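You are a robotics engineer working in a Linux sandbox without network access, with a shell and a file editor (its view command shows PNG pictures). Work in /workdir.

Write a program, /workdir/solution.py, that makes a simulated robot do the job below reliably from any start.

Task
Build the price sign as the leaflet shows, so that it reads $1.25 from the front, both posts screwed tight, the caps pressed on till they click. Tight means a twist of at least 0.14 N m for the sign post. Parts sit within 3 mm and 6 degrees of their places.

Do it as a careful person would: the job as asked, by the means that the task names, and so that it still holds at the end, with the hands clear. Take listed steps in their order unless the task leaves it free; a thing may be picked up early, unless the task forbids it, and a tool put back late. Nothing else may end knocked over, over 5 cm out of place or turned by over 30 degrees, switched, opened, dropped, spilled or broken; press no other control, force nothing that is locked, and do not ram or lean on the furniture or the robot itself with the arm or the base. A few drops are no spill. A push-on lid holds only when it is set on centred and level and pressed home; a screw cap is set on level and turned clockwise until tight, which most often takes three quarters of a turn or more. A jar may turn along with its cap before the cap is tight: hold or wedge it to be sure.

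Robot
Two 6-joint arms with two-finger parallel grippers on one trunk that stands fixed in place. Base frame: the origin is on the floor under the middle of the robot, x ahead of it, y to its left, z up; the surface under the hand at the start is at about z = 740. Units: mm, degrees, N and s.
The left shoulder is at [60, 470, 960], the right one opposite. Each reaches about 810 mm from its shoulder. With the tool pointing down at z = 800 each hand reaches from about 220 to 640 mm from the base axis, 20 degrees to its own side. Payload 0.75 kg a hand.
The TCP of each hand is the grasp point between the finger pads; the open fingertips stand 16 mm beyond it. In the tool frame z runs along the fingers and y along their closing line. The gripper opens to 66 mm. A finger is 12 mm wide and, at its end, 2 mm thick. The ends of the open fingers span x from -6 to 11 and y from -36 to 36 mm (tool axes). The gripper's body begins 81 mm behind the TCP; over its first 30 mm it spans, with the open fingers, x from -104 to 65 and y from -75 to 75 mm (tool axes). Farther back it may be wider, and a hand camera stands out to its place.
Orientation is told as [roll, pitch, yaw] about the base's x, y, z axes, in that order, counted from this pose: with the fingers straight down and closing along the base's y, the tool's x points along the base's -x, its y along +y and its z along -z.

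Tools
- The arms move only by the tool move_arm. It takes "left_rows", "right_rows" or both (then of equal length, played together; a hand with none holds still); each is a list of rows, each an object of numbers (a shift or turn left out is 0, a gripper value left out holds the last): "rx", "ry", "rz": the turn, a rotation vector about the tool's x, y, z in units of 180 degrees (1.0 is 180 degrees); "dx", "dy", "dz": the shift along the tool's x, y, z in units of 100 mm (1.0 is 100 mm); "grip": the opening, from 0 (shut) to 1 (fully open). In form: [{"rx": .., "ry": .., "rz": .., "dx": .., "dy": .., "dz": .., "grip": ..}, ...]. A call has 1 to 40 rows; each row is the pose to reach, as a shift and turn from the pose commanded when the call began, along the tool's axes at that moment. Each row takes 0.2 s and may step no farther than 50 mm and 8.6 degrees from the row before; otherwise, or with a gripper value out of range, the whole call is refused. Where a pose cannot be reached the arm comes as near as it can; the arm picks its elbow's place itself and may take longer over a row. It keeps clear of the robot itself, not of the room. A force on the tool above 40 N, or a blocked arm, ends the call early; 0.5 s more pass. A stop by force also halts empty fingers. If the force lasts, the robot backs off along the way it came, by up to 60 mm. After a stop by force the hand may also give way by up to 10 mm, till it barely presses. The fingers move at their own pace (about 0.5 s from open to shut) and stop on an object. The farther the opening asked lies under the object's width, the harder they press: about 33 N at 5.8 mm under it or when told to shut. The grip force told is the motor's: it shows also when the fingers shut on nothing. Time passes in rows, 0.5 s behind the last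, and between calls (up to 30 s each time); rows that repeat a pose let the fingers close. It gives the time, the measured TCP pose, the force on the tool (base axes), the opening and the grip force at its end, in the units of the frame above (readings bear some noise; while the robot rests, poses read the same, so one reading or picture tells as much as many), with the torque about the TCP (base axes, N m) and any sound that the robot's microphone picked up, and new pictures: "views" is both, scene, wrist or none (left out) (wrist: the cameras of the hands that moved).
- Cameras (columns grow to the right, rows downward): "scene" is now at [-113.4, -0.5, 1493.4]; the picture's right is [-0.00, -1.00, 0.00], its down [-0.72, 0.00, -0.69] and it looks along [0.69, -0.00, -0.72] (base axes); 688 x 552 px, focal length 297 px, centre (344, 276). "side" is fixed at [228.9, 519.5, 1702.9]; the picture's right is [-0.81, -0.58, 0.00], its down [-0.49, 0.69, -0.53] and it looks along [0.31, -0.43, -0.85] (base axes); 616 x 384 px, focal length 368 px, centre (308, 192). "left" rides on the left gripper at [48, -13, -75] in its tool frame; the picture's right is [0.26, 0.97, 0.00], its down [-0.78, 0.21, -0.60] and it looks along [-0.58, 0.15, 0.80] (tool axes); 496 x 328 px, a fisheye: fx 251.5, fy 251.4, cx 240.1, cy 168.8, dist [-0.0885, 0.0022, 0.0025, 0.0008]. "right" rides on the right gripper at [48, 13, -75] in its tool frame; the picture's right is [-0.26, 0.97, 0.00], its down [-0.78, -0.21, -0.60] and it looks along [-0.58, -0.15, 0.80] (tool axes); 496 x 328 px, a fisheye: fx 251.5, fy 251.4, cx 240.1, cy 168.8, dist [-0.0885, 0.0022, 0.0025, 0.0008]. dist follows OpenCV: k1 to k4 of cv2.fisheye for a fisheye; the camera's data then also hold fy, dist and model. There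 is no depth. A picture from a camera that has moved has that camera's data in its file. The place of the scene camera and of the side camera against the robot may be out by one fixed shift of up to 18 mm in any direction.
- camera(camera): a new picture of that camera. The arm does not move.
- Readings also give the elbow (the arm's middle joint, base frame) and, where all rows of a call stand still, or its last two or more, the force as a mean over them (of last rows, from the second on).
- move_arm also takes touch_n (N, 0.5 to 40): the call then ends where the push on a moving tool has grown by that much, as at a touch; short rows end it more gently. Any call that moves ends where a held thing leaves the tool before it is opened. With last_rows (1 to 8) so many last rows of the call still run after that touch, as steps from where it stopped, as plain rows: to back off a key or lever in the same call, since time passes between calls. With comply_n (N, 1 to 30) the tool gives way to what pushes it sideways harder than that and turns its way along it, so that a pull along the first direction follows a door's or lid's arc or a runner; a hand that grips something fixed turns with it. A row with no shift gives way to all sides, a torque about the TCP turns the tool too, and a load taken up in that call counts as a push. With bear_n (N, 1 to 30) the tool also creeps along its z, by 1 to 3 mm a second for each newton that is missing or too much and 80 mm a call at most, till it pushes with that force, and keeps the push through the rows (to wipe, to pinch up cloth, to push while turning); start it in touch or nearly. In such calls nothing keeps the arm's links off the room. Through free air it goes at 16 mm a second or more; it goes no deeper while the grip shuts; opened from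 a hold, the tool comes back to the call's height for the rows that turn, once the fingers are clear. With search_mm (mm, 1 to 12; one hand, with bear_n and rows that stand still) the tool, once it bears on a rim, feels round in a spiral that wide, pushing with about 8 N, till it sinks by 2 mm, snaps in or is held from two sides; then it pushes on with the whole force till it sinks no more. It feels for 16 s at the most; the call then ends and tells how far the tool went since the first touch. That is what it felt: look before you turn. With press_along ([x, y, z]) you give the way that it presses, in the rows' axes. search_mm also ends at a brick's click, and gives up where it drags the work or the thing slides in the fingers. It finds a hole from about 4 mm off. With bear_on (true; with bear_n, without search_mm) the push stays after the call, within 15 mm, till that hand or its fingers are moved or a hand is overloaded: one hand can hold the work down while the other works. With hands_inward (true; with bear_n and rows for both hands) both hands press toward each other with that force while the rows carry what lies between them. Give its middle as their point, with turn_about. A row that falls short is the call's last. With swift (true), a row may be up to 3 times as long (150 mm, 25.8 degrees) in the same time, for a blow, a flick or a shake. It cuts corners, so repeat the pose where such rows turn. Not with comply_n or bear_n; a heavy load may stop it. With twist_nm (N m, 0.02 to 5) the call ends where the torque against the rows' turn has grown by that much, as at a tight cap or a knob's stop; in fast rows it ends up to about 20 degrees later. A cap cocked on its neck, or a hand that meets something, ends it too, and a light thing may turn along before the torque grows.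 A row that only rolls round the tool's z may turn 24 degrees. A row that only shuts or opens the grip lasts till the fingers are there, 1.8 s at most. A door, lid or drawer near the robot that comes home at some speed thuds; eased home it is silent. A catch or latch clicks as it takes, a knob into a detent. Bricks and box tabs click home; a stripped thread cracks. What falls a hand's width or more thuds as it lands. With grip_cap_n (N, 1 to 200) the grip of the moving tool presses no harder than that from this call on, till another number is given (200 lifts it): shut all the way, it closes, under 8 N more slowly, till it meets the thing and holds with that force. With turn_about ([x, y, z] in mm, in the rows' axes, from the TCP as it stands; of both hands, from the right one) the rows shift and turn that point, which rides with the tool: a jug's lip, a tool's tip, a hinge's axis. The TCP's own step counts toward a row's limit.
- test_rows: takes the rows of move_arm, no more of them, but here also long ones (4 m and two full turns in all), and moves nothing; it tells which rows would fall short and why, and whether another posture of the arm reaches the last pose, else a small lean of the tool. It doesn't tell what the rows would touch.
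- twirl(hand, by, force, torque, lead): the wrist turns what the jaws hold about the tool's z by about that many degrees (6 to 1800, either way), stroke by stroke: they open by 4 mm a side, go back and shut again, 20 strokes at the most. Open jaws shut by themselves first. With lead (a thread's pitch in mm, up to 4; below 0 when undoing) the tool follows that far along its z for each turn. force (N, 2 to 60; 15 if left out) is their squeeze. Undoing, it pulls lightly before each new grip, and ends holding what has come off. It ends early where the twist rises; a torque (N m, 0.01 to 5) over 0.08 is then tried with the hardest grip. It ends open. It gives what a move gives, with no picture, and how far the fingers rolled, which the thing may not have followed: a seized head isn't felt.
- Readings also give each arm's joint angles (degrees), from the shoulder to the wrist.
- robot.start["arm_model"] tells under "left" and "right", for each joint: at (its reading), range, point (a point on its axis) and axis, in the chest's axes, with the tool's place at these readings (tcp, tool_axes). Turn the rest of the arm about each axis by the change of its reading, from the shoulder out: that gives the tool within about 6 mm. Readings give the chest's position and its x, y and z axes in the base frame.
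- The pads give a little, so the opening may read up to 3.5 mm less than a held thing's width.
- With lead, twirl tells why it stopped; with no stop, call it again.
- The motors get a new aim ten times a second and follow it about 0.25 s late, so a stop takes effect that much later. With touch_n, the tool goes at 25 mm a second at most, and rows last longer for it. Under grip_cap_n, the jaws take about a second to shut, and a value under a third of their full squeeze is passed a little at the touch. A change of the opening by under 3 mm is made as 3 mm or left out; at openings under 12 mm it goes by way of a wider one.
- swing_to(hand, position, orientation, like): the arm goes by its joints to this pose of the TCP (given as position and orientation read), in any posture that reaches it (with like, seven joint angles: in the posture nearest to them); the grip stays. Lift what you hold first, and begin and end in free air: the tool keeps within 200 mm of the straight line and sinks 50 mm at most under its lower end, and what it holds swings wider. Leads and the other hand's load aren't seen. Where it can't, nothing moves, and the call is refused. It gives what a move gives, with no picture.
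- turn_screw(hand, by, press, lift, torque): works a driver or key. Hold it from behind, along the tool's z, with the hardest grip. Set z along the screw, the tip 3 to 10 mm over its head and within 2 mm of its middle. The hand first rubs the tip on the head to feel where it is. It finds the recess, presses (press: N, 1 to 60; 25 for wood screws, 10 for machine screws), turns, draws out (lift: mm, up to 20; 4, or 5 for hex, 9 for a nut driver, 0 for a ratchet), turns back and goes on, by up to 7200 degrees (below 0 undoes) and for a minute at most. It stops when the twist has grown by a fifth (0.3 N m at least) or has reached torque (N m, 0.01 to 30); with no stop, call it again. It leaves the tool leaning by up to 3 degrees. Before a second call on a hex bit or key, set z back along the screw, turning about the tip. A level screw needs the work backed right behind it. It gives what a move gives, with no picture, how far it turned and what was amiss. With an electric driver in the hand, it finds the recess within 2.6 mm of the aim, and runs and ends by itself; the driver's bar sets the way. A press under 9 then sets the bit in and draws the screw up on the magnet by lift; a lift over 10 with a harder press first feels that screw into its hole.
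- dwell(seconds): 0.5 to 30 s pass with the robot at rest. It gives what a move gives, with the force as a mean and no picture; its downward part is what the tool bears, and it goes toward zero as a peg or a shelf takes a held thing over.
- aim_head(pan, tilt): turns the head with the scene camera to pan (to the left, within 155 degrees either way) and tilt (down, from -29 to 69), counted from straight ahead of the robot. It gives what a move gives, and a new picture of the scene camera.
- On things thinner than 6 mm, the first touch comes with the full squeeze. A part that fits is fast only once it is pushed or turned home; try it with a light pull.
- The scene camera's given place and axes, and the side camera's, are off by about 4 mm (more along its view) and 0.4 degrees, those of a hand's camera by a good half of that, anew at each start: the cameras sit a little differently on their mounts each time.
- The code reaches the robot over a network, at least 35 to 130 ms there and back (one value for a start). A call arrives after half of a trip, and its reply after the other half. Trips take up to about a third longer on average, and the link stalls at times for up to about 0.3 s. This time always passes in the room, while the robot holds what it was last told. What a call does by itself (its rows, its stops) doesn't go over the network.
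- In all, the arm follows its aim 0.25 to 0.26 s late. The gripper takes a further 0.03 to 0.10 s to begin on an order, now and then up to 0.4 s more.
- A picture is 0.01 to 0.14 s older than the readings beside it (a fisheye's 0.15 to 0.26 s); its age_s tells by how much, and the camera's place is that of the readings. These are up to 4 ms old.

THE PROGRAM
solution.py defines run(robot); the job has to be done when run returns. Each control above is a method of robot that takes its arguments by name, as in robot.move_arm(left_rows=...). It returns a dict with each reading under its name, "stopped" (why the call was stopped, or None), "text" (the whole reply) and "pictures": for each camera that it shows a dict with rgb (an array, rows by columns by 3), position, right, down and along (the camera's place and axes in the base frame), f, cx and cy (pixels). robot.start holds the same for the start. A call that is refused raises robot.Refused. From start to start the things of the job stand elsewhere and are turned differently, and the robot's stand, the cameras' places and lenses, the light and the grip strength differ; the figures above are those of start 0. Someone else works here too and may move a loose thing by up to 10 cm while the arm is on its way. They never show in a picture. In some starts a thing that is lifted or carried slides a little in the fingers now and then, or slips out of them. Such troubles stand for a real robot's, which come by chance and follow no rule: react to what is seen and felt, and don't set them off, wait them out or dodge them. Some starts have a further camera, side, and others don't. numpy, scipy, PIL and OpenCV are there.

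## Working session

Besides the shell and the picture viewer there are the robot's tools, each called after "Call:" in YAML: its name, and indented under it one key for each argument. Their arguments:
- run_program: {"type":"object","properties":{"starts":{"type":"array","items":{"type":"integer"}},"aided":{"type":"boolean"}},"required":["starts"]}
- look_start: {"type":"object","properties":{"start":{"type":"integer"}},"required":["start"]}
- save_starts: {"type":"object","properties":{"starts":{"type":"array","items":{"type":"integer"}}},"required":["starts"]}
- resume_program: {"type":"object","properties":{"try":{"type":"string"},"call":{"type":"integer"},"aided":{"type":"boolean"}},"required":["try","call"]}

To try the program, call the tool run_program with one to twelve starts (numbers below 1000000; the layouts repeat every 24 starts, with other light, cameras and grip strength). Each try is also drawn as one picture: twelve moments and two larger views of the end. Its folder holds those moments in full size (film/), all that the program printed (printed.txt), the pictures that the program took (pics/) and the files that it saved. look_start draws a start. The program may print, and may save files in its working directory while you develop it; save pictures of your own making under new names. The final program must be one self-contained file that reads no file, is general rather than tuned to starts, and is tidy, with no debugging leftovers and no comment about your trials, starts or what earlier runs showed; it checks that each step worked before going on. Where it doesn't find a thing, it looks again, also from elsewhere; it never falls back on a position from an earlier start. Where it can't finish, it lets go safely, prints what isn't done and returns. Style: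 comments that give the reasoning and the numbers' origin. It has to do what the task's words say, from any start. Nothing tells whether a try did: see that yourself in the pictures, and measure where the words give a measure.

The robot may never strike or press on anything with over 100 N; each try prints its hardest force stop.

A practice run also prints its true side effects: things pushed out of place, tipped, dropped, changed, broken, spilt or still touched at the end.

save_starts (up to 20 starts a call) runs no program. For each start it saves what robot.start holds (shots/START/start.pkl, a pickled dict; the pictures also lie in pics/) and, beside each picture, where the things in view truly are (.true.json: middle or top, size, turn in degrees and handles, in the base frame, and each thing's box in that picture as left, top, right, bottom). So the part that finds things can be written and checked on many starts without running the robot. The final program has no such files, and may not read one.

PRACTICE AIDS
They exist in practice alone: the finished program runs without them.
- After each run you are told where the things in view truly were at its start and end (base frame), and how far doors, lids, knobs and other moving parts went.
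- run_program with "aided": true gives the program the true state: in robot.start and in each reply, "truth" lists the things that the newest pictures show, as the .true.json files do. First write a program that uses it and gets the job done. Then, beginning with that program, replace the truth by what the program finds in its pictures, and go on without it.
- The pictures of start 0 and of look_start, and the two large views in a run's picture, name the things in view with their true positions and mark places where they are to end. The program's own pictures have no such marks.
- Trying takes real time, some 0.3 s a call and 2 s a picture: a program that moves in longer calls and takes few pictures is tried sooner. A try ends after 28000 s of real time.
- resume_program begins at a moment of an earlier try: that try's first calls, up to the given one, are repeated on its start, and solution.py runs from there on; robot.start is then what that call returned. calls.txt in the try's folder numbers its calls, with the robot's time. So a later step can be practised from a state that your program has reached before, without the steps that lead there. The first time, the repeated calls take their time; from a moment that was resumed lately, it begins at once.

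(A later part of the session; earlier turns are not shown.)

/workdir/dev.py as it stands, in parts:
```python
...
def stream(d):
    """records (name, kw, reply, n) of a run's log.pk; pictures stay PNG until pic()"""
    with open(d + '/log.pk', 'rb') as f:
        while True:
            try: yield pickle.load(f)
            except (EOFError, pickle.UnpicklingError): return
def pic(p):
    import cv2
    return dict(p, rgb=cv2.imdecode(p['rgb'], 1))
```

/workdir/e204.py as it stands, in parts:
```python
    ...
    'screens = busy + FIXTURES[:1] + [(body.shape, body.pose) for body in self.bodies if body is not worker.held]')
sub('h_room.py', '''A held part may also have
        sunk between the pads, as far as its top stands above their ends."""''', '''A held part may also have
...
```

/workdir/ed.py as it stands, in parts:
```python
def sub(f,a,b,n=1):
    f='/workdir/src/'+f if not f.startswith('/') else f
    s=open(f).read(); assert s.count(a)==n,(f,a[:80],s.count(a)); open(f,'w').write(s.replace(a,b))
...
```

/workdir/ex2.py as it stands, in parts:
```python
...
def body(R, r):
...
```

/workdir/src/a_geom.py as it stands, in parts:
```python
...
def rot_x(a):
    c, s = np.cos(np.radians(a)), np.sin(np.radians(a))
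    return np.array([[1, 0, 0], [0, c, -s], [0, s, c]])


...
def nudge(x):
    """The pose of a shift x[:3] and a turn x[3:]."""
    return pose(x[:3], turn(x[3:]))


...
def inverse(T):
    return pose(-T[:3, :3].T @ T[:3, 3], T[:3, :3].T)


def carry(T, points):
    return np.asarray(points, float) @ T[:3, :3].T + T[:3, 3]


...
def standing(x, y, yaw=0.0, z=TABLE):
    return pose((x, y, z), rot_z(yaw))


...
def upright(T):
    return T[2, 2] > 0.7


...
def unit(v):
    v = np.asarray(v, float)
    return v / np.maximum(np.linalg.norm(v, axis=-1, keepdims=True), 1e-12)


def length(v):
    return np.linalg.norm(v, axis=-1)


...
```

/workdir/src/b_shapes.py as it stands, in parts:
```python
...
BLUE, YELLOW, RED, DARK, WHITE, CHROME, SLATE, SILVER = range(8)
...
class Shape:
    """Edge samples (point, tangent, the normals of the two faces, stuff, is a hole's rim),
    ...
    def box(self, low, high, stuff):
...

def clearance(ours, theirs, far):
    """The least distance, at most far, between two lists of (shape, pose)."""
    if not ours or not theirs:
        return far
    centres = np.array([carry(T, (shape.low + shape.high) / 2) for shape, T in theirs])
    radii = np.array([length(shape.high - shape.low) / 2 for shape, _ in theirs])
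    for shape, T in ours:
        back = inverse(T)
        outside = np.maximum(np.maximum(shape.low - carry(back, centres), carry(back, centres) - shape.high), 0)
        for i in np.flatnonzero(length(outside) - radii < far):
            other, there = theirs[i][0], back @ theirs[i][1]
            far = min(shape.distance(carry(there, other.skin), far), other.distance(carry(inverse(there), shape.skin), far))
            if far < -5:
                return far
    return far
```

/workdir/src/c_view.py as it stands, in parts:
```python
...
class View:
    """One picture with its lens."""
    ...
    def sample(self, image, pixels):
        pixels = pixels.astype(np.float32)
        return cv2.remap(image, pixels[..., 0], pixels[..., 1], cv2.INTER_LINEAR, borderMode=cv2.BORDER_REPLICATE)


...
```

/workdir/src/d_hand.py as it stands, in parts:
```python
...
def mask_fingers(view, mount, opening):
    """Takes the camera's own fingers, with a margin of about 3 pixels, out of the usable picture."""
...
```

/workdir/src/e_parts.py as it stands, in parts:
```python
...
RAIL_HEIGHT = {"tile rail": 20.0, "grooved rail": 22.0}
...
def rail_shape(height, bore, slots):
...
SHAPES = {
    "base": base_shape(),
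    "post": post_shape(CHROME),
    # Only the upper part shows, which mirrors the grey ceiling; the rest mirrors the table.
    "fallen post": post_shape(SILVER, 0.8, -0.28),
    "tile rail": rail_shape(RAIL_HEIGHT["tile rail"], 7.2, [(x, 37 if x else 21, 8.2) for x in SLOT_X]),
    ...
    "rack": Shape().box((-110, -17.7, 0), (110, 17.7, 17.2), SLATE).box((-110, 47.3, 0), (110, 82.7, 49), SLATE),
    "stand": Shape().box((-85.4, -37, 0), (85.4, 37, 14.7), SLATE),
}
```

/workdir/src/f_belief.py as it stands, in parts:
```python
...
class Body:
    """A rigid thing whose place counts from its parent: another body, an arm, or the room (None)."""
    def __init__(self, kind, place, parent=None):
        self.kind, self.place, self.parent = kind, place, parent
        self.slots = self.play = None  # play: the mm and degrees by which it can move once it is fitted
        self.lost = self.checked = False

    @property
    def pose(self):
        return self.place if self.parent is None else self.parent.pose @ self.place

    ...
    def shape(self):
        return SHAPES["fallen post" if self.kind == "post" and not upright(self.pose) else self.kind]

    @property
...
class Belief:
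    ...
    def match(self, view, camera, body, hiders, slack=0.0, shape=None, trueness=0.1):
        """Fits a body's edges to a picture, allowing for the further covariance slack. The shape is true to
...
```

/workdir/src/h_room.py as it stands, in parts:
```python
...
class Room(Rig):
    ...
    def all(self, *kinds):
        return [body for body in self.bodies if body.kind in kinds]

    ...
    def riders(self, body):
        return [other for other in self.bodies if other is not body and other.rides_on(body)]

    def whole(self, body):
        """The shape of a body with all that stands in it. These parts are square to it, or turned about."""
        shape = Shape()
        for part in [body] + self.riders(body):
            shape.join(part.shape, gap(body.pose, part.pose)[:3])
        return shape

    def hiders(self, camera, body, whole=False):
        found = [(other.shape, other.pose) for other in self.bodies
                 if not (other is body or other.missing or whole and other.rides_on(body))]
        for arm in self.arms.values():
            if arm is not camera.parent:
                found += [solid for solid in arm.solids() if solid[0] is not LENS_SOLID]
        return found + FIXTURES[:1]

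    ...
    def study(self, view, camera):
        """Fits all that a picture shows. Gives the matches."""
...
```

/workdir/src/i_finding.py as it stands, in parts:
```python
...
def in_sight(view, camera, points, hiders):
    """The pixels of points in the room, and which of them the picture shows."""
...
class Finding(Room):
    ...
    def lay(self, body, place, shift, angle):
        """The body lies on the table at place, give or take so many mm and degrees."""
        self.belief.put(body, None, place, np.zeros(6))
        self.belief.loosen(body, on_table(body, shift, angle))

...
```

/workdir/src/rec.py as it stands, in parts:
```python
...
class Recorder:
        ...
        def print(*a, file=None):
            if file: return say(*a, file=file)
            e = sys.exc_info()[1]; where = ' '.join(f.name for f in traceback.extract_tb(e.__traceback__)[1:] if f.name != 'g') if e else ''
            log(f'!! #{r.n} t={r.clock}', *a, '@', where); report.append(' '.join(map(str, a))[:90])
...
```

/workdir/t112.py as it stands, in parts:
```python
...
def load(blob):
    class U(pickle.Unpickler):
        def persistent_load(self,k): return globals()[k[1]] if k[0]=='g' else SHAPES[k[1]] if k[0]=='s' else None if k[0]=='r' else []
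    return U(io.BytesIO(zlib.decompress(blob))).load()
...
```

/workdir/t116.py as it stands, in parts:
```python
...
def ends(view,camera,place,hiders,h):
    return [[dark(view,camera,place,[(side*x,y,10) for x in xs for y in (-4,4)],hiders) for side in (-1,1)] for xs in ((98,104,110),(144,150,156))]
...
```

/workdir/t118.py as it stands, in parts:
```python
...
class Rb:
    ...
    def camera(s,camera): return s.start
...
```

View /workdir/v/a.png

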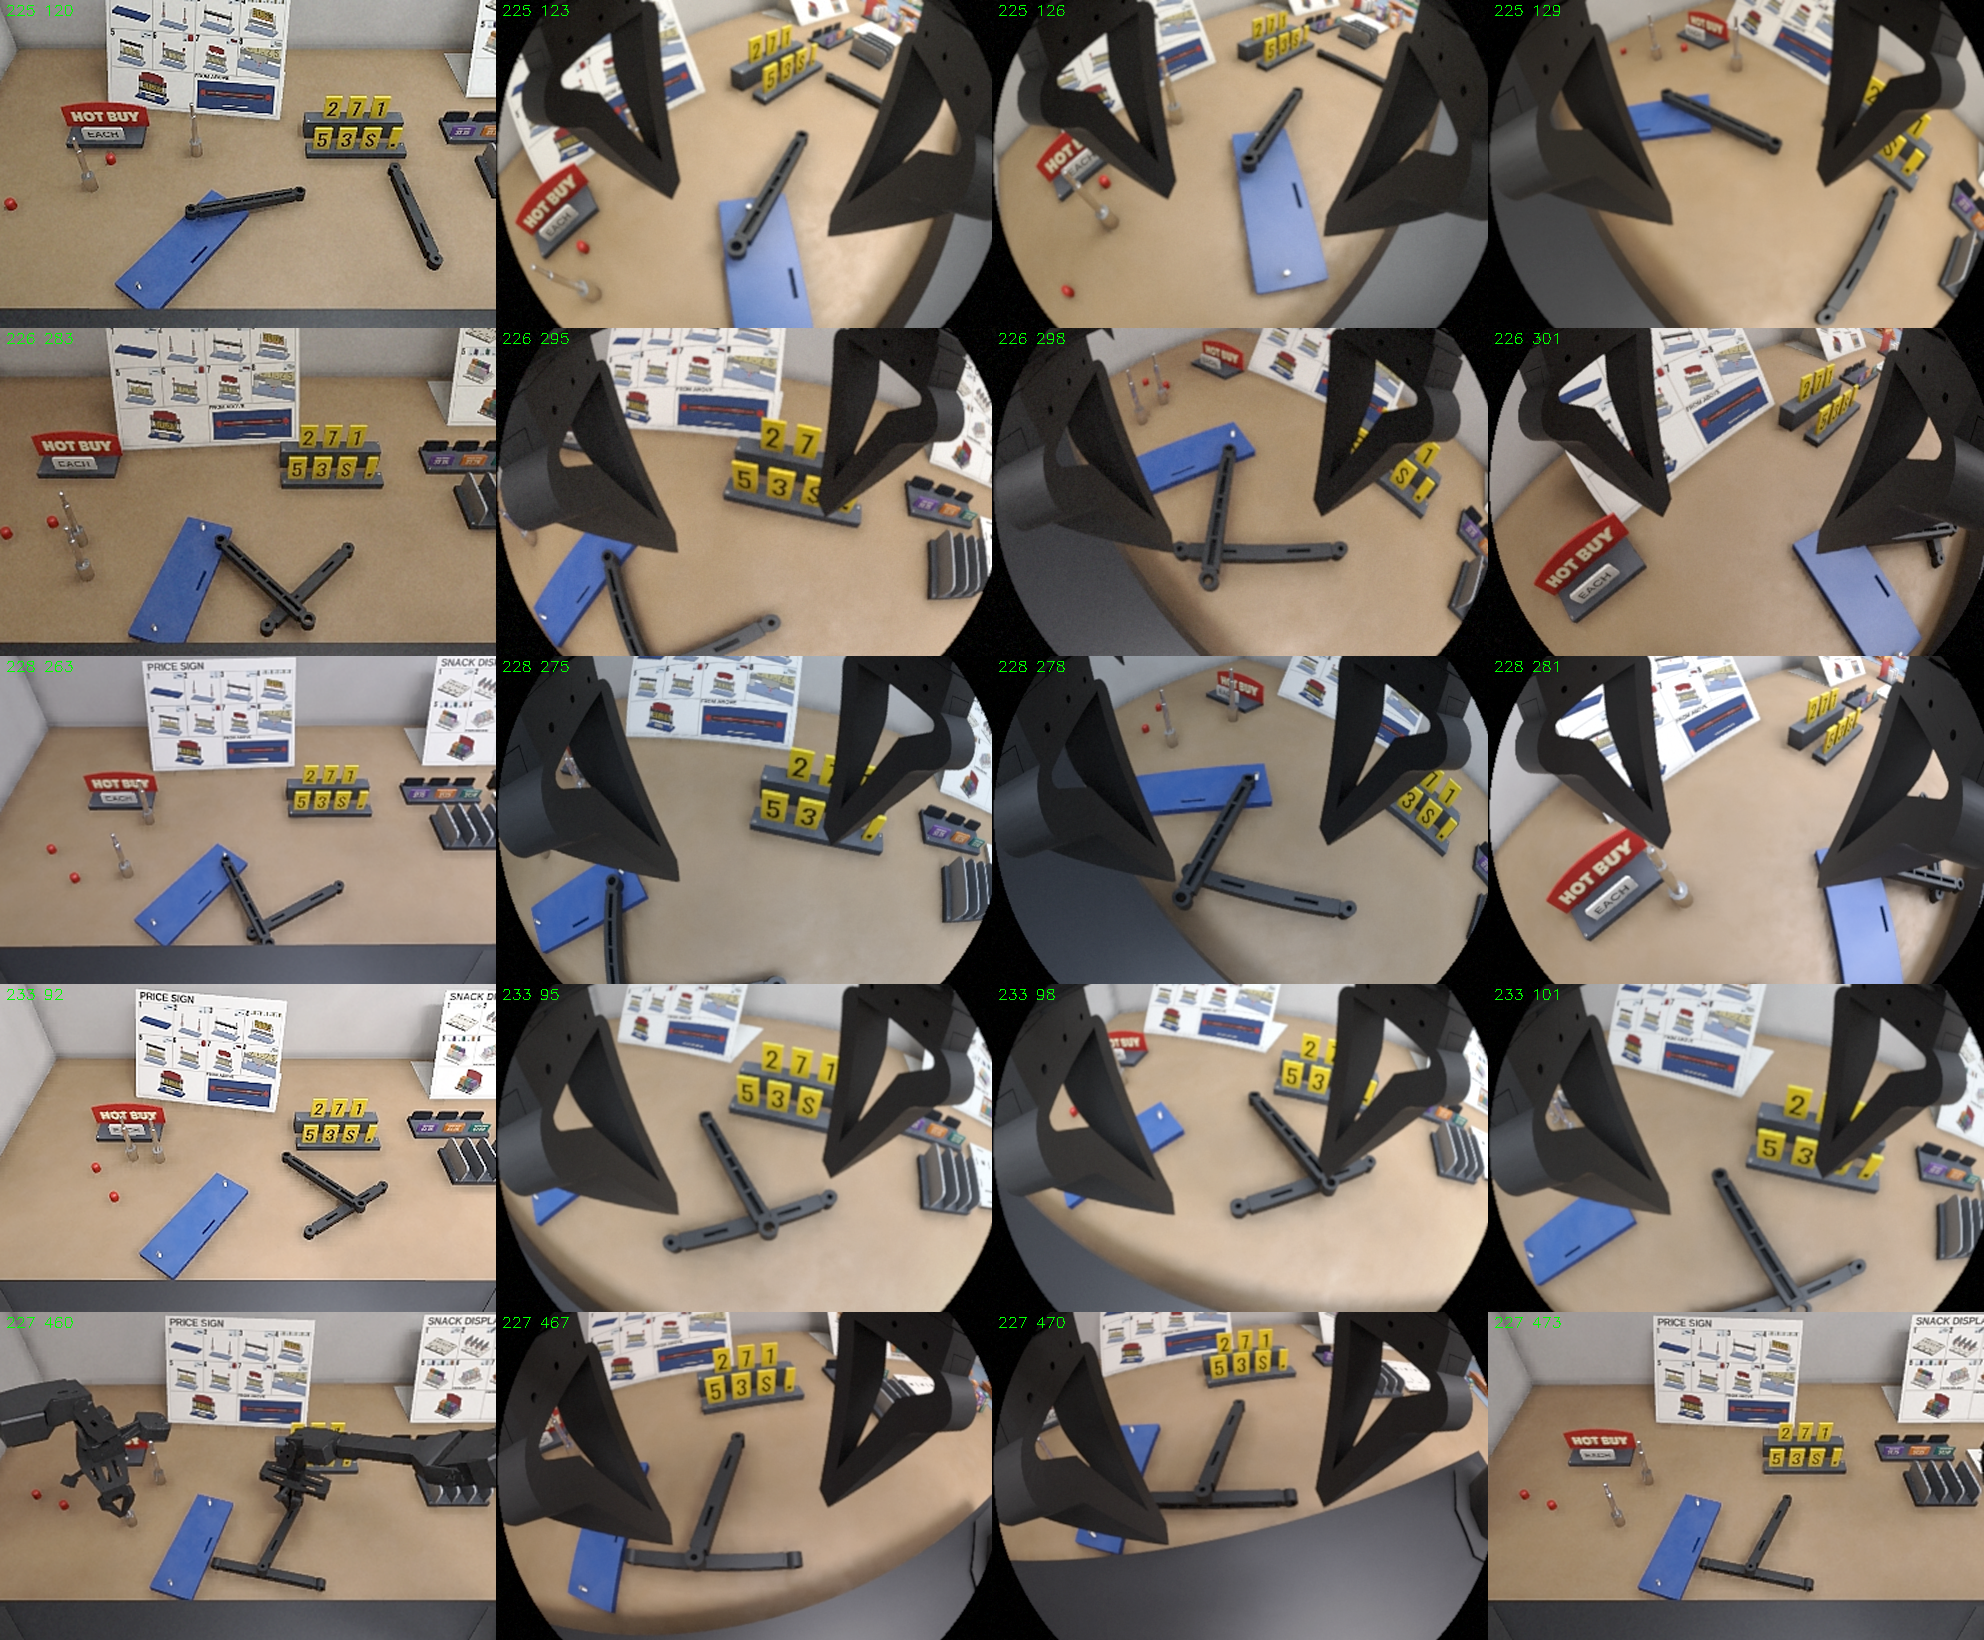

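```bash
cd /workdir && cat jb.py ed.py | head -40; grep -n "look #4[3-6]" runs/036_start181/log.txt | cut -c1-200; cat src/k_site.py | sed -n 1,60p; sed -n 1,200p src/g_arm.py | grep -n "def \|^[A-Z_]* *=" 
```

```text
# helper: load the Job as it was before the study of picture n
from dev import *; exec(source()); import io
def job_at(run,start,n):
    for name,kw,r,k in stream(f'/workdir/runs/{run:03d}_start{start}'):
        if name=='note' and kw=='before' and r[0]>=n:
            class U(pickle.Unpickler):
                def persistent_load(self,k): return globals()[k[1]] if k[0]=='g' else SHAPES[k[1]] if k[0]=='s' else None if k[0]=='r' else []
            return U(io.BytesIO(zlib.decompress(r[2]))).load()
def sub(f,a,b,n=1):
    f='/workdir/src/'+f if not f.startswith('/') else f
    s=open(f).read(); assert s.count(a)==n,(f,a[:80],s.count(a)); open(f,'w').write(s.replace(a,b))
def cut(f,a,b,new):
    "replaces from the start of a up to (not including) b"
    f='/workdir/src/'+f; s=open(f).read(); assert s.count(a)==1,(f,a,s.count(a)); i=s.index(a); j=s.index(b,i+1) if b else len(s); open(f,'w').write(s[:i]+new+s[j:])
28:    look #44 l: stand 0.96/117 d0.6, base 0.97/125 d5.8, head 0.86/67 d0.6, post 0.88/30 d0.3
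285:    look #432 l: base 0.89/509 d0.6, Trail 0.86/282 d0.3, cap 0.93/27 d0.1, post 0.83/87 d0.2
286:    look #433 r: base 0.84/311 d0.8, rack 0.94/187 d0.6, Trail 0.97/130 d0.3, tile 1.00/17 d0.0, pt 0.87/52 d0.1, post 0.90/105 d0.1
291:    look #439 r: rack 0.92/383 d1.7, tile 0.95/31 d0.5, tile 0.99/34 d0.3, tile 1.00/33 d0.1, tile 0.99/33 d0.2, tile 0.99/31 d0.3, tile 1.00/34 d0.1, pt 0.97/15 d0.2, Grail 0.47/222 d0.7
293:    look #442 r: rack 0.87/275 d1.8, Grail 0.55/192 d0.4, tile 0.93/42 d0.9, tile 0.90/39 d1.1
295:    look #445 r: rack 0.88/346 d1.4, Grail 0.84/215 d0.9, tile 0.96/74 d1.0, tile 1.00/13 d1.9, pt 0.88/74 d0.3
296:    look #448 r: rack 0.96/218 d0.5, Grail 0.72/227 d1.0, tile 1.00/20 d0.1, pt 0.94/53 d0.2
298:    look #453 r: rack 0.89/214 d0.8, Grail* 0.85/170 d3.0, tile 0.92/31 d1.7, pt 0.94/53 d0.1, base 0.67/26 d0.6
301:    look #456 r: Grail* 0.76/172 d0.9, base 0.67/47 d1.0
302:    look #462 r: base 0.85/57 d0.2, Grail 0.73/214 d3.4
305:    look #465 r: rack 0.85/867 d1.3, tile 1.00/93 d0.9, tile 0.76/78 d1.3, tile 0.74/43 d0.4, tile 0.99/84 d0.4, tile 1.00/79 d0.2, pt 0.79/82 d0.2, tile 0.94/97 d2.2
306:    look #468 r: rack 0.87/839 d1.0, tile 1.00/99 d0.5, tile 0.97/80 d0.5, tile 0.95/87 d0.9, tile 0.92/61 d0.2, tile 0.91/81 d0.2, pt 0.98/89 d0.2
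# ---------------------------------------------------------------------------
# Bringing the base to where both arms can work on it. It is too wide for the fingers,
# so it is slid over the table by its studs.
# ---------------------------------------------------------------------------

# The left arm must stand upright over both studs, and the right one must face the slots.
SITE = (355.0, 118.0, -28.0)
STUDS = np.array([(-STUD_X, STUD_Y), (STUD_X, STUD_Y)])
BASE_HALF = np.array([132.0, 47.5])
FRICTION_RADIUS = 131.0  # the base rubs on its corners; this decides how it swings behind a stud
SLIDING_FORCE = 9.0
REGRIP_COST, CLEARING_COST = 200.0, 400.0  # in mm of sliding


def on_base(states, points):
    """Where points of the base lie for each of its states (x, y, yaw)."""
    c, s = np.cos(np.radians(states[:, 2:3])), np.sin(np.radians(states[:, 2:3]))
    x, y = np.asarray(points, float).T
    return np.stack([states[:, 0:1] + c * x - s * y, states[:, 1:2] + s * x + c * y], -1)


def from_base(states, points):
    """For each state of the base, how far each point lies from it."""
    c, s = np.cos(np.radians(states[:, 2:3])), np.sin(np.radians(states[:, 2:3]))
    x, y = points[:, 0] - states[:, 0:1], points[:, 1] - states[:, 1:2]
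    return np.hypot(np.maximum(np.abs(c * x + s * y) - BASE_HALF[0], 0),
                    np.maximum(np.abs(c * y - s * x) - BASE_HALF[1], 0))


BASE_CORNERS = BASE_HALF * [(1, 1), (1, -1), (-1, -1), (-1, 1)]


def upright_span(arm):
    """How far from its shoulder a stud may be for the arm to rise straight off the post on it, which takes
    the TCP to 190 mm over the table. The arm's errors change this by about 10 mm."""
    shoulder = SHOULDER[arm.hand][:2]
    way = unit(on_base(np.array([SITE]), STUDS)[0, 1] - shoulder)
    return next((span for span in range(578, 562, -1)
                 if reserve(arm.aim(pose((*(shoulder + (span + 1) * way), TABLE + 190), tool_axes()), 1)) >= 0), 562)


def site_reserve(states, span):
    """By how many mm a state of the base is within what the later steps need."""
    left = span - length(on_base(states, STUDS) - SHOULDER["left"][:2]).max(1)
    wrists = on_base(states, [(x, STUD_Y - 141) for x in SLOT_X[::4]])  # the right one's, pitched by 45 degrees
    right = 548 - length(wrists - SHOULDER["right"][:2]).max(1)  # the screwing draws the base up to 18 mm away
    deck = on_base(states, BASE_CORNERS)[..., 0].min(1) - 200
    return np.min([left, right, deck, 2 * (20 - np.abs(wrap(states[:, 2] - SITE[2])))], 0)


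def slides():
    """Short pulls at either stud: the stud, the pull's length, and, in the base's frame,
    the base's step (x, y, yaw) and the force that it takes (x, y)."""
    found = []
    for stud, reach, angle in itertools.product((0, 1), (24.0, 9.0), np.radians(COMPASS)):
        across = np.array([-STUDS[stud, 1], STUDS[stud, 0]])
        pull = reach * np.array([np.cos(angle), np.sin(angle)])
        # Dry friction: the base turns by the pull's moment over the friction radius squared.
        force = np.linalg.solve(np.eye(2) + np.outer(across, across) / FRICTION_RADIUS ** 2, pull)
        yaw = np.degrees(across @ force / FRICTION_RADIUS ** 2)
7:PLAY = np.array([0.04, 0.04, 0.04, 0.22, 0.08, 0.26])
8:ARM_SIGMAS = np.r_[0.7, 0.7, 0.8, 1.5, 1.4, 1.6, np.full(12, 0.2), PLAY, sigmas(4.5, 0.2), sigmas(0.5, 0.2)]
10:FRICTION = np.array([0.13, 0.80, 0.40, 0.10, 0.20, 0.16])
12:SOFTNESS = np.array([0.8, 0.25, 0.27, 2.0, 1.3, 6.0])
14:LOWEST = np.array([-150.0, -95.0, 26.0, -168.0, 18.0, -168.0])
15:HIGHEST = np.array([150.0, 67.0, 168.0, 168.0, 120.0, 168.0])
22:def sag(hand, q):
30:def give(hand, q, force):
36:    def __init__(self, hand):
43:    def friction(self):
46:    def leading(self, q, lead=0.0):
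50:    def bent(self, q):
54:    def pose_at(self, q):
59:    def refresh(self):
62:    def slope(self, size):
69:    def correct(self, step):
73:    def aim(self, T, rounds=2):
83:    def solids(self, q=None, opening=None, tool=None):
90:def reserve(q):
95:def row_of(start, T):
102:    def __init__(self, robot):
111:    def other(self, arm):
114:    def read(self, reply):
137:    def call(self, name, **arguments):
140:    def swing(self, arm, q):
146:    def play(self, arm, commands, opening=None, **options):
160:    def anchor(self, arm):
168:    def follow(self, arm, path, speed, opening=None, push=None, free=True, **options):
```

```bash
cd /workdir && cat > e205.py <<'EOF'
from ed import sub, cut
sub('b_shapes.py', '''def clearance(ours, theirs, far):''', '''class Turned:
    """A shape that lies at another pose in its body's frame."""

    def __init__(self, shape, place):
        self.shape, self.place, self.back = shape, place, inverse(place)
        self.skin = carry(place, shape.skin)
        self.low, self.high = self.skin.min(0), self.skin.max(0)

    def seen_from(self, eye):
        found, R = self.shape.seen_from(carry(self.back, eye)), self.place[:3, :3]
        return np.c_[carry(self.place, found[:, :3]), found[:, 3:6] @ R.T, found[:, 6:9] @ R.T, found[:, 9:]]

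    def hides(self, eye, points, grow):
        return self.shape.hides(carry(self.back, eye), carry(self.back, points), grow)

    def distance(self, points, far):
        return self.shape.distance(carry(self.back, points), far)


def clearance(ours, theirs, far):''')
sub('e_parts.py', '''    "stand": Shape().box((-85.4, -37, 0), (85.4, 37, 14.7), SLATE),
}
''', '''    "stand": Shape().box((-85.4, -37, 0), (85.4, 37, 14.7), SLATE),
}
# A rail on its side rests on its round ends. Its origin stays on the table, so the same grips serve.
SHAPES.update({kind + " on its side": Turned(rail_shape(height, 4.65, []), pose((0, height / 2, 12), rot_x(90)))
               for kind, height in RAIL_HEIGHT.items()})
''')
sub('f_belief.py', '''        self.lost = self.checked = False
''', '''        self.lost = self.checked = False
        self.strayed = self.on_its_side = False  # of a rail: it was found anew and may have tumbled
''')
sub('f_belief.py', '''        return SHAPES["fallen post" if self.kind == "post" and not upright(self.pose) else self.kind]
''', '''        fallen = self.kind == "post" and not upright(self.pose)
        return SHAPES["fallen post" if fallen else self.kind + " on its side" * self.on_its_side]
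''')
sub('h_room.py', '''        shape = Shape()
        for part in [body] + self.riders(body):''', '''        if not self.riders(body):
            return body.shape
        shape = Shape()
        for part in [body] + self.riders(body):''')
EOF
python e205.py && cat > rl.py <<'EOF'
# loose-rail views of runs with their truth
from t112 import *
import cv2
Body.strayed = Body.on_its_side = False
def views(d, lo=0, hi=1e9, scene=False):
    pics = {}
    for name, kw, r, k in stream(d):
        if k > hi + 3: return
        if name == 'camera': pics = {k: r, **{a: b for a, b in pics.items() if a > k - 4}}
        if name == 'note' and kw == 'before' and r[0] in pics and lo <= r[0] <= hi and r[1] != 'scene':
            yield r[0], r[1], r[2], pics[r[0]]
def opened(hand, blob, reply):
    J = load(blob); a = J.arms[hand]; v = View(pic(reply['pictures'][hand])); mask_fingers(v, a.camera.place, a.opening)
    return J, a, v
def contrast(view, camera, xs, z, place, hiders):
    levels, seen = [], True
    for step in [(0, 0, 0), (0, -7.5, 1), (0, 7.5, 1)]:
        pixels, shown = in_sight(view, camera, carry(place, np.array([(x, 0, z - 1) for x in xs]) + step), hiders)
        levels.append(np.log(view.sample(view.rgb, pixels[None])[0].mean(1) + 8)); seen = seen & shown
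    if seen.sum() < 4: return np.nan, np.nan
    return np.mean((np.mean(levels[1:], 0) - levels[0])[seen]), np.mean((np.min(levels[1:], 0) - levels[0])[seen])
EOF
cat > t124.py <<'EOF'
from rl import *
out=[]
for d in sys.argv[2:]:
  d=glob.glob('runs/*_start'+d)[-1]; cnt=collections.Counter()
  for n,hand,blob,reply in views(d):
    ts=[t for t in reply.get('truth') or [] if t['name'].endswith('rail') and t['centre'][2]<754]
    ts=[t for t in ts if cnt[t['name'],t['tilt']]<(12 if t['tilt']==0 else 30)]
    if not ts or reply[hand+'_position'][2]<930: continue
    J,a,v=opened(hand,blob,reply); J.study(v,a.camera)
    for t in ts:
        b=J.all(t['name'])[0]; c=np.array(t['centre'])
        P=carry(inverse(a.camera.pose),c); 
        if length(P)>420 or unit(P)[2]<0.8: continue
        res=[]
        for side in (False,True):
            b.on_its_side=side; J.lay(b,standing(*c[:2],t['yaw']),6,2)
            hid=J.hiders(a.camera,b); m=J.belief.match(v,a.camera,b,hid)
            res.append((m.share,len(m.outline.pixels),b.pose@nudge(m.moved)) if m else (0,0,b.pose))
        side=res[1][0]>res[0][0]; b.on_its_side=side; pl=res[side][2]; z=b.shape.high[2]-(1 if side else 0.3)
        if max(res[0][1],res[1][1])<60: continue
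        A=contrast(v,a.camera,(-86,-80,-74,-4,4,74,80,86),z,pl,hid); B=contrast(v,a.camera,(-59,-47,-43,-39,39,43,47,59),z,pl,hid)
        cnt[t['name'],t['tilt']]+=1; b.on_its_side=False; b.lost=t['tilt']>0
        sight=unit(carry(inverse(pl),a.camera.pose[:3,3]))
        out.append((d[-3:],n,t['name'],t['tilt'],length(P),res[0][0],res[1][0],res[side][1],*A,*B,abs(sight[1])))
pickle.dump(out,open(sys.argv[1],'wb'))
EOF
export OMP_NUM_THREADS=1; (python t124.py /tmp/m1.pk 227 230 181 179 180 182 183 184 185 & python t124.py /tmp/m2.pk 231 234 186 187 188 189 190 167 168 169 & wait); cat > t125.py <<'EOF'
from dev import *
o=pickle.load(open('/tmp/m1.pk','rb'))+pickle.load(open('/tmp/m2.pk','rb'))
for key in sorted({(r[2],r[3]) for r in o}):
    R=np.array([r[4:] for r in o if (r[2],r[3])==key]); print(key,len(R))
    for name,v in (('up',R[:,1]),('side',R[:,2]),('side-up',R[:,2]-R[:,1]),('Amean',R[:,4]),('Amin',R[:,5]),('Bmean',R[:,6]),('Bmin',R[:,7]),('B-A',R[:,6]-R[:,4])):
        print('   %-8s'%name,np.nanpercentile(v,[0,3,10,50,90,97,100]),np.isnan(v).sum())
EOF
python t125.py
```

```text
Traceback (most recent call last):
  File "/workdir/t124.py", line 8, in <module>
    if not ts or reply[hand+'_position'][2]<930: continue
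                 ~~~~~^^^^^^^^^^^^^^^^^^
KeyError: 'left_position'
Traceback (most recent call last):
  File "/workdir/t124.py", line 8, in <module>
    if not ts or reply[hand+'_position'][2]<930: continue
                 ~~~~~^^^^^^^^^^^^^^^^^^
KeyError: 'left_position'
Traceback (most recent call last):
  File "/workdir/t125.py", line 2, in <module>
    o=pickle.load(open('/tmp/m1.pk','rb'))+pickle.load(open('/tmp/m2.pk','rb'))
                  ~~~~^^^^^^^^^^^^^^^^^^^
FileNotFoundError: [Errno 2] No such file or directory: '/tmp/m1.pk'
```

```bash
cd /workdir && sed -i "s/reply\[hand+'_position'\]\[2\]<930/reply['pictures'][hand]['position'][2]<990/" t124.py; export OMP_NUM_THREADS=1; time (python t124.py /tmp/m1.pk 227 230 181 179 180 182 183 184 185 & python t124.py /tmp/m2.pk 231 234 186 187 188 189 190 167 168 169 & wait); python t125.py
```

```text
Traceback (most recent call last):
  File "/workdir/t124.py", line 19, in <module>
    side=res[1][0]>res[0][0]; b.on_its_side=side; pl=res[side][2]; z=b.shape.high[2]-(1 if side else 0.3)
                                                     ~~~^^^^^^
TypeError: list indices must be integers or slices, not numpy.bool
Traceback (most recent call last):
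  File "/workdir/t124.py", line 19, in <module>
    side=res[1][0]>res[0][0]; b.on_its_side=side; pl=res[side][2]; z=b.shape.high[2]-(1 if side else 0.3)
                                                     ~~~^^^^^^
TypeError: list indices must be integers or slices, not numpy.bool

real	0m8.522s
user	0m10.544s
sys	0m0.498s
Traceback (most recent call last):
  File "/workdir/t125.py", line 2, in <module>
    o=pickle.load(open('/tmp/m1.pk','rb'))+pickle.load(open('/tmp/m2.pk','rb'))
                  ~~~~^^^^^^^^^^^^^^^^^^^
FileNotFoundError: [Errno 2] No such file or directory: '/tmp/m1.pk'
```

```bash
cd /workdir && sed -i "s/side=res\[1\]\[0\]>res\[0\]\[0\];/side=bool(res[1][0]>res[0][0]);/" t124.py; export OMP_NUM_THREADS=1; time (python t124.py /tmp/m1.pk 227 230 181 179 180 182 183 184 185 & python t124.py /tmp/m2.pk 231 234 186 187 188 189 190 167 168 169 & wait); python t125.py
```

```text
('grooved rail', 0) 75
   up       [0.48 0.89 0.94 0.98 1.   1.   1.  ] 0
   side     [0.28 0.47 0.54 0.7  0.93 0.96 0.96] 0
   side-up  [-0.7  -0.48 -0.4  -0.27 -0.04 -0.01  0.  ] 0
   Amean    [-0.04 -0.02 -0.02 -0.01  0.01  0.02  0.2 ] 7
   Amin     [-0.07 -0.06 -0.05 -0.03 -0.01  0.01  0.19] 7
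   Bmean    [0.5  0.59 0.69 1.   1.63 1.82 2.14] 2
   Bmin     [0.49 0.56 0.67 0.98 1.6  1.8  2.12] 2
   B-A      [0.31 0.6  0.67 1.02 1.67 1.83 2.15] 7
('grooved rail', 90) 2
   up       [0.61 0.61 0.62 0.68 0.74 0.75 0.75] 0
   side     [0.97 0.97 0.98 0.98 0.98 0.99 0.99] 0
   side-up  [0.22 0.23 0.24 0.3  0.36 0.37 0.38] 0
   Amean    [-0.03 -0.03 -0.02 -0.01  0.    0.    0.  ] 0
   Amin     [-0.08 -0.08 -0.08 -0.05 -0.03 -0.03 -0.02] 0
   Bmean    [-0.02 -0.02 -0.02 -0.    0.01  0.01  0.01] 0
   Bmin     [-0.05 -0.05 -0.04 -0.03 -0.02 -0.02 -0.01] 0
   B-A      [-0.02 -0.02 -0.02  0.01  0.03  0.03  0.04] 0
('grooved rail', 180) 3
   up       [0.92 0.92 0.92 0.92 0.96 0.97 0.98] 0
   side     [0.81 0.81 0.82 0.86 0.89 0.9  0.9 ] 0
   side-up  [-0.11 -0.11 -0.1  -0.08 -0.06 -0.06 -0.06] 0
   Amean    [-0.3  -0.29 -0.26 -0.14  0.26  0.33  0.36] 0
   Amin     [-0.51 -0.49 -0.45 -0.2   0.21  0.28  0.32] 0
   Bmean    [-0.22 -0.21 -0.2  -0.13  0.27  0.34  0.37] 0
   Bmin     [-0.34 -0.33 -0.31 -0.19  0.22  0.29  0.32] 0
   B-A      [0.01 0.01 0.01 0.01 0.06 0.07 0.08] 0
('tile rail', 0) 32
   up       [0.65 0.68 0.89 0.96 0.99 1.   1.  ] 0
   side     [0.4  0.45 0.54 0.7  0.86 0.92 0.93] 0
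   side-up  [-0.52 -0.46 -0.39 -0.25 -0.08 -0.06 -0.06] 0
   Amean    [0.29 0.39 0.57 0.82 1.33 1.69 1.69] 5
   Amin     [0.27 0.37 0.55 0.81 1.31 1.65 1.67] 5
   Bmean    [0.34 0.41 0.62 0.9  1.36 1.7  1.79] 6
   Bmin     [0.31 0.38 0.59 0.87 1.33 1.68 1.79] 6
   B-A      [-0.22 -0.09 -0.04  0.07  0.24  0.31  0.41] 6
('tile rail', 90) 60
   up       [0.   0.   0.51 0.73 0.83 0.84 0.85] 0
   side     [0.51 0.56 0.63 0.94 0.98 0.99 1.  ] 0
   side-up  [-0.19 -0.02  0.08  0.19  0.36  0.72  0.85] 0
   Amean    [-0.04 -0.04 -0.03 -0.01  0.03  0.05  0.06] 14
   Amin     [-0.09 -0.07 -0.06 -0.03  0.    0.01  0.01] 14
   Bmean    [-0.05 -0.04 -0.04 -0.02  0.02  0.06  0.07] 10
   Bmin     [-0.08 -0.08 -0.06 -0.03 -0.    0.01  0.01] 10
   B-A      [-0.04 -0.03 -0.02 -0.    0.02  0.03  0.04] 14
('tile rail', 180) 27
   up       [0.   0.46 0.63 0.78 0.8  0.84 0.84] 0
   side     [0.53 0.54 0.59 0.65 0.87 0.89 0.89] 0
   side-up  [-0.25 -0.22 -0.2  -0.03  0.09  0.28  0.87] 0
   Amean    [-0.01 -0.01 -0.01 -0.    0.03  0.03  0.04] 4
   Amin     [-0.05 -0.04 -0.03 -0.02 -0.    0.    0.  ] 4
   Bmean    [-0.02 -0.01 -0.01 -0.    0.03  0.04  0.04] 4
   Bmin     [-0.04 -0.04 -0.04 -0.02  0.01  0.01  0.01] 4
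   B-A      [-0.01 -0.01 -0.01 -0.    0.01  0.01  0.02] 4
real	5m52.283s
user	7m8.982s
sys	0m13.075s
```

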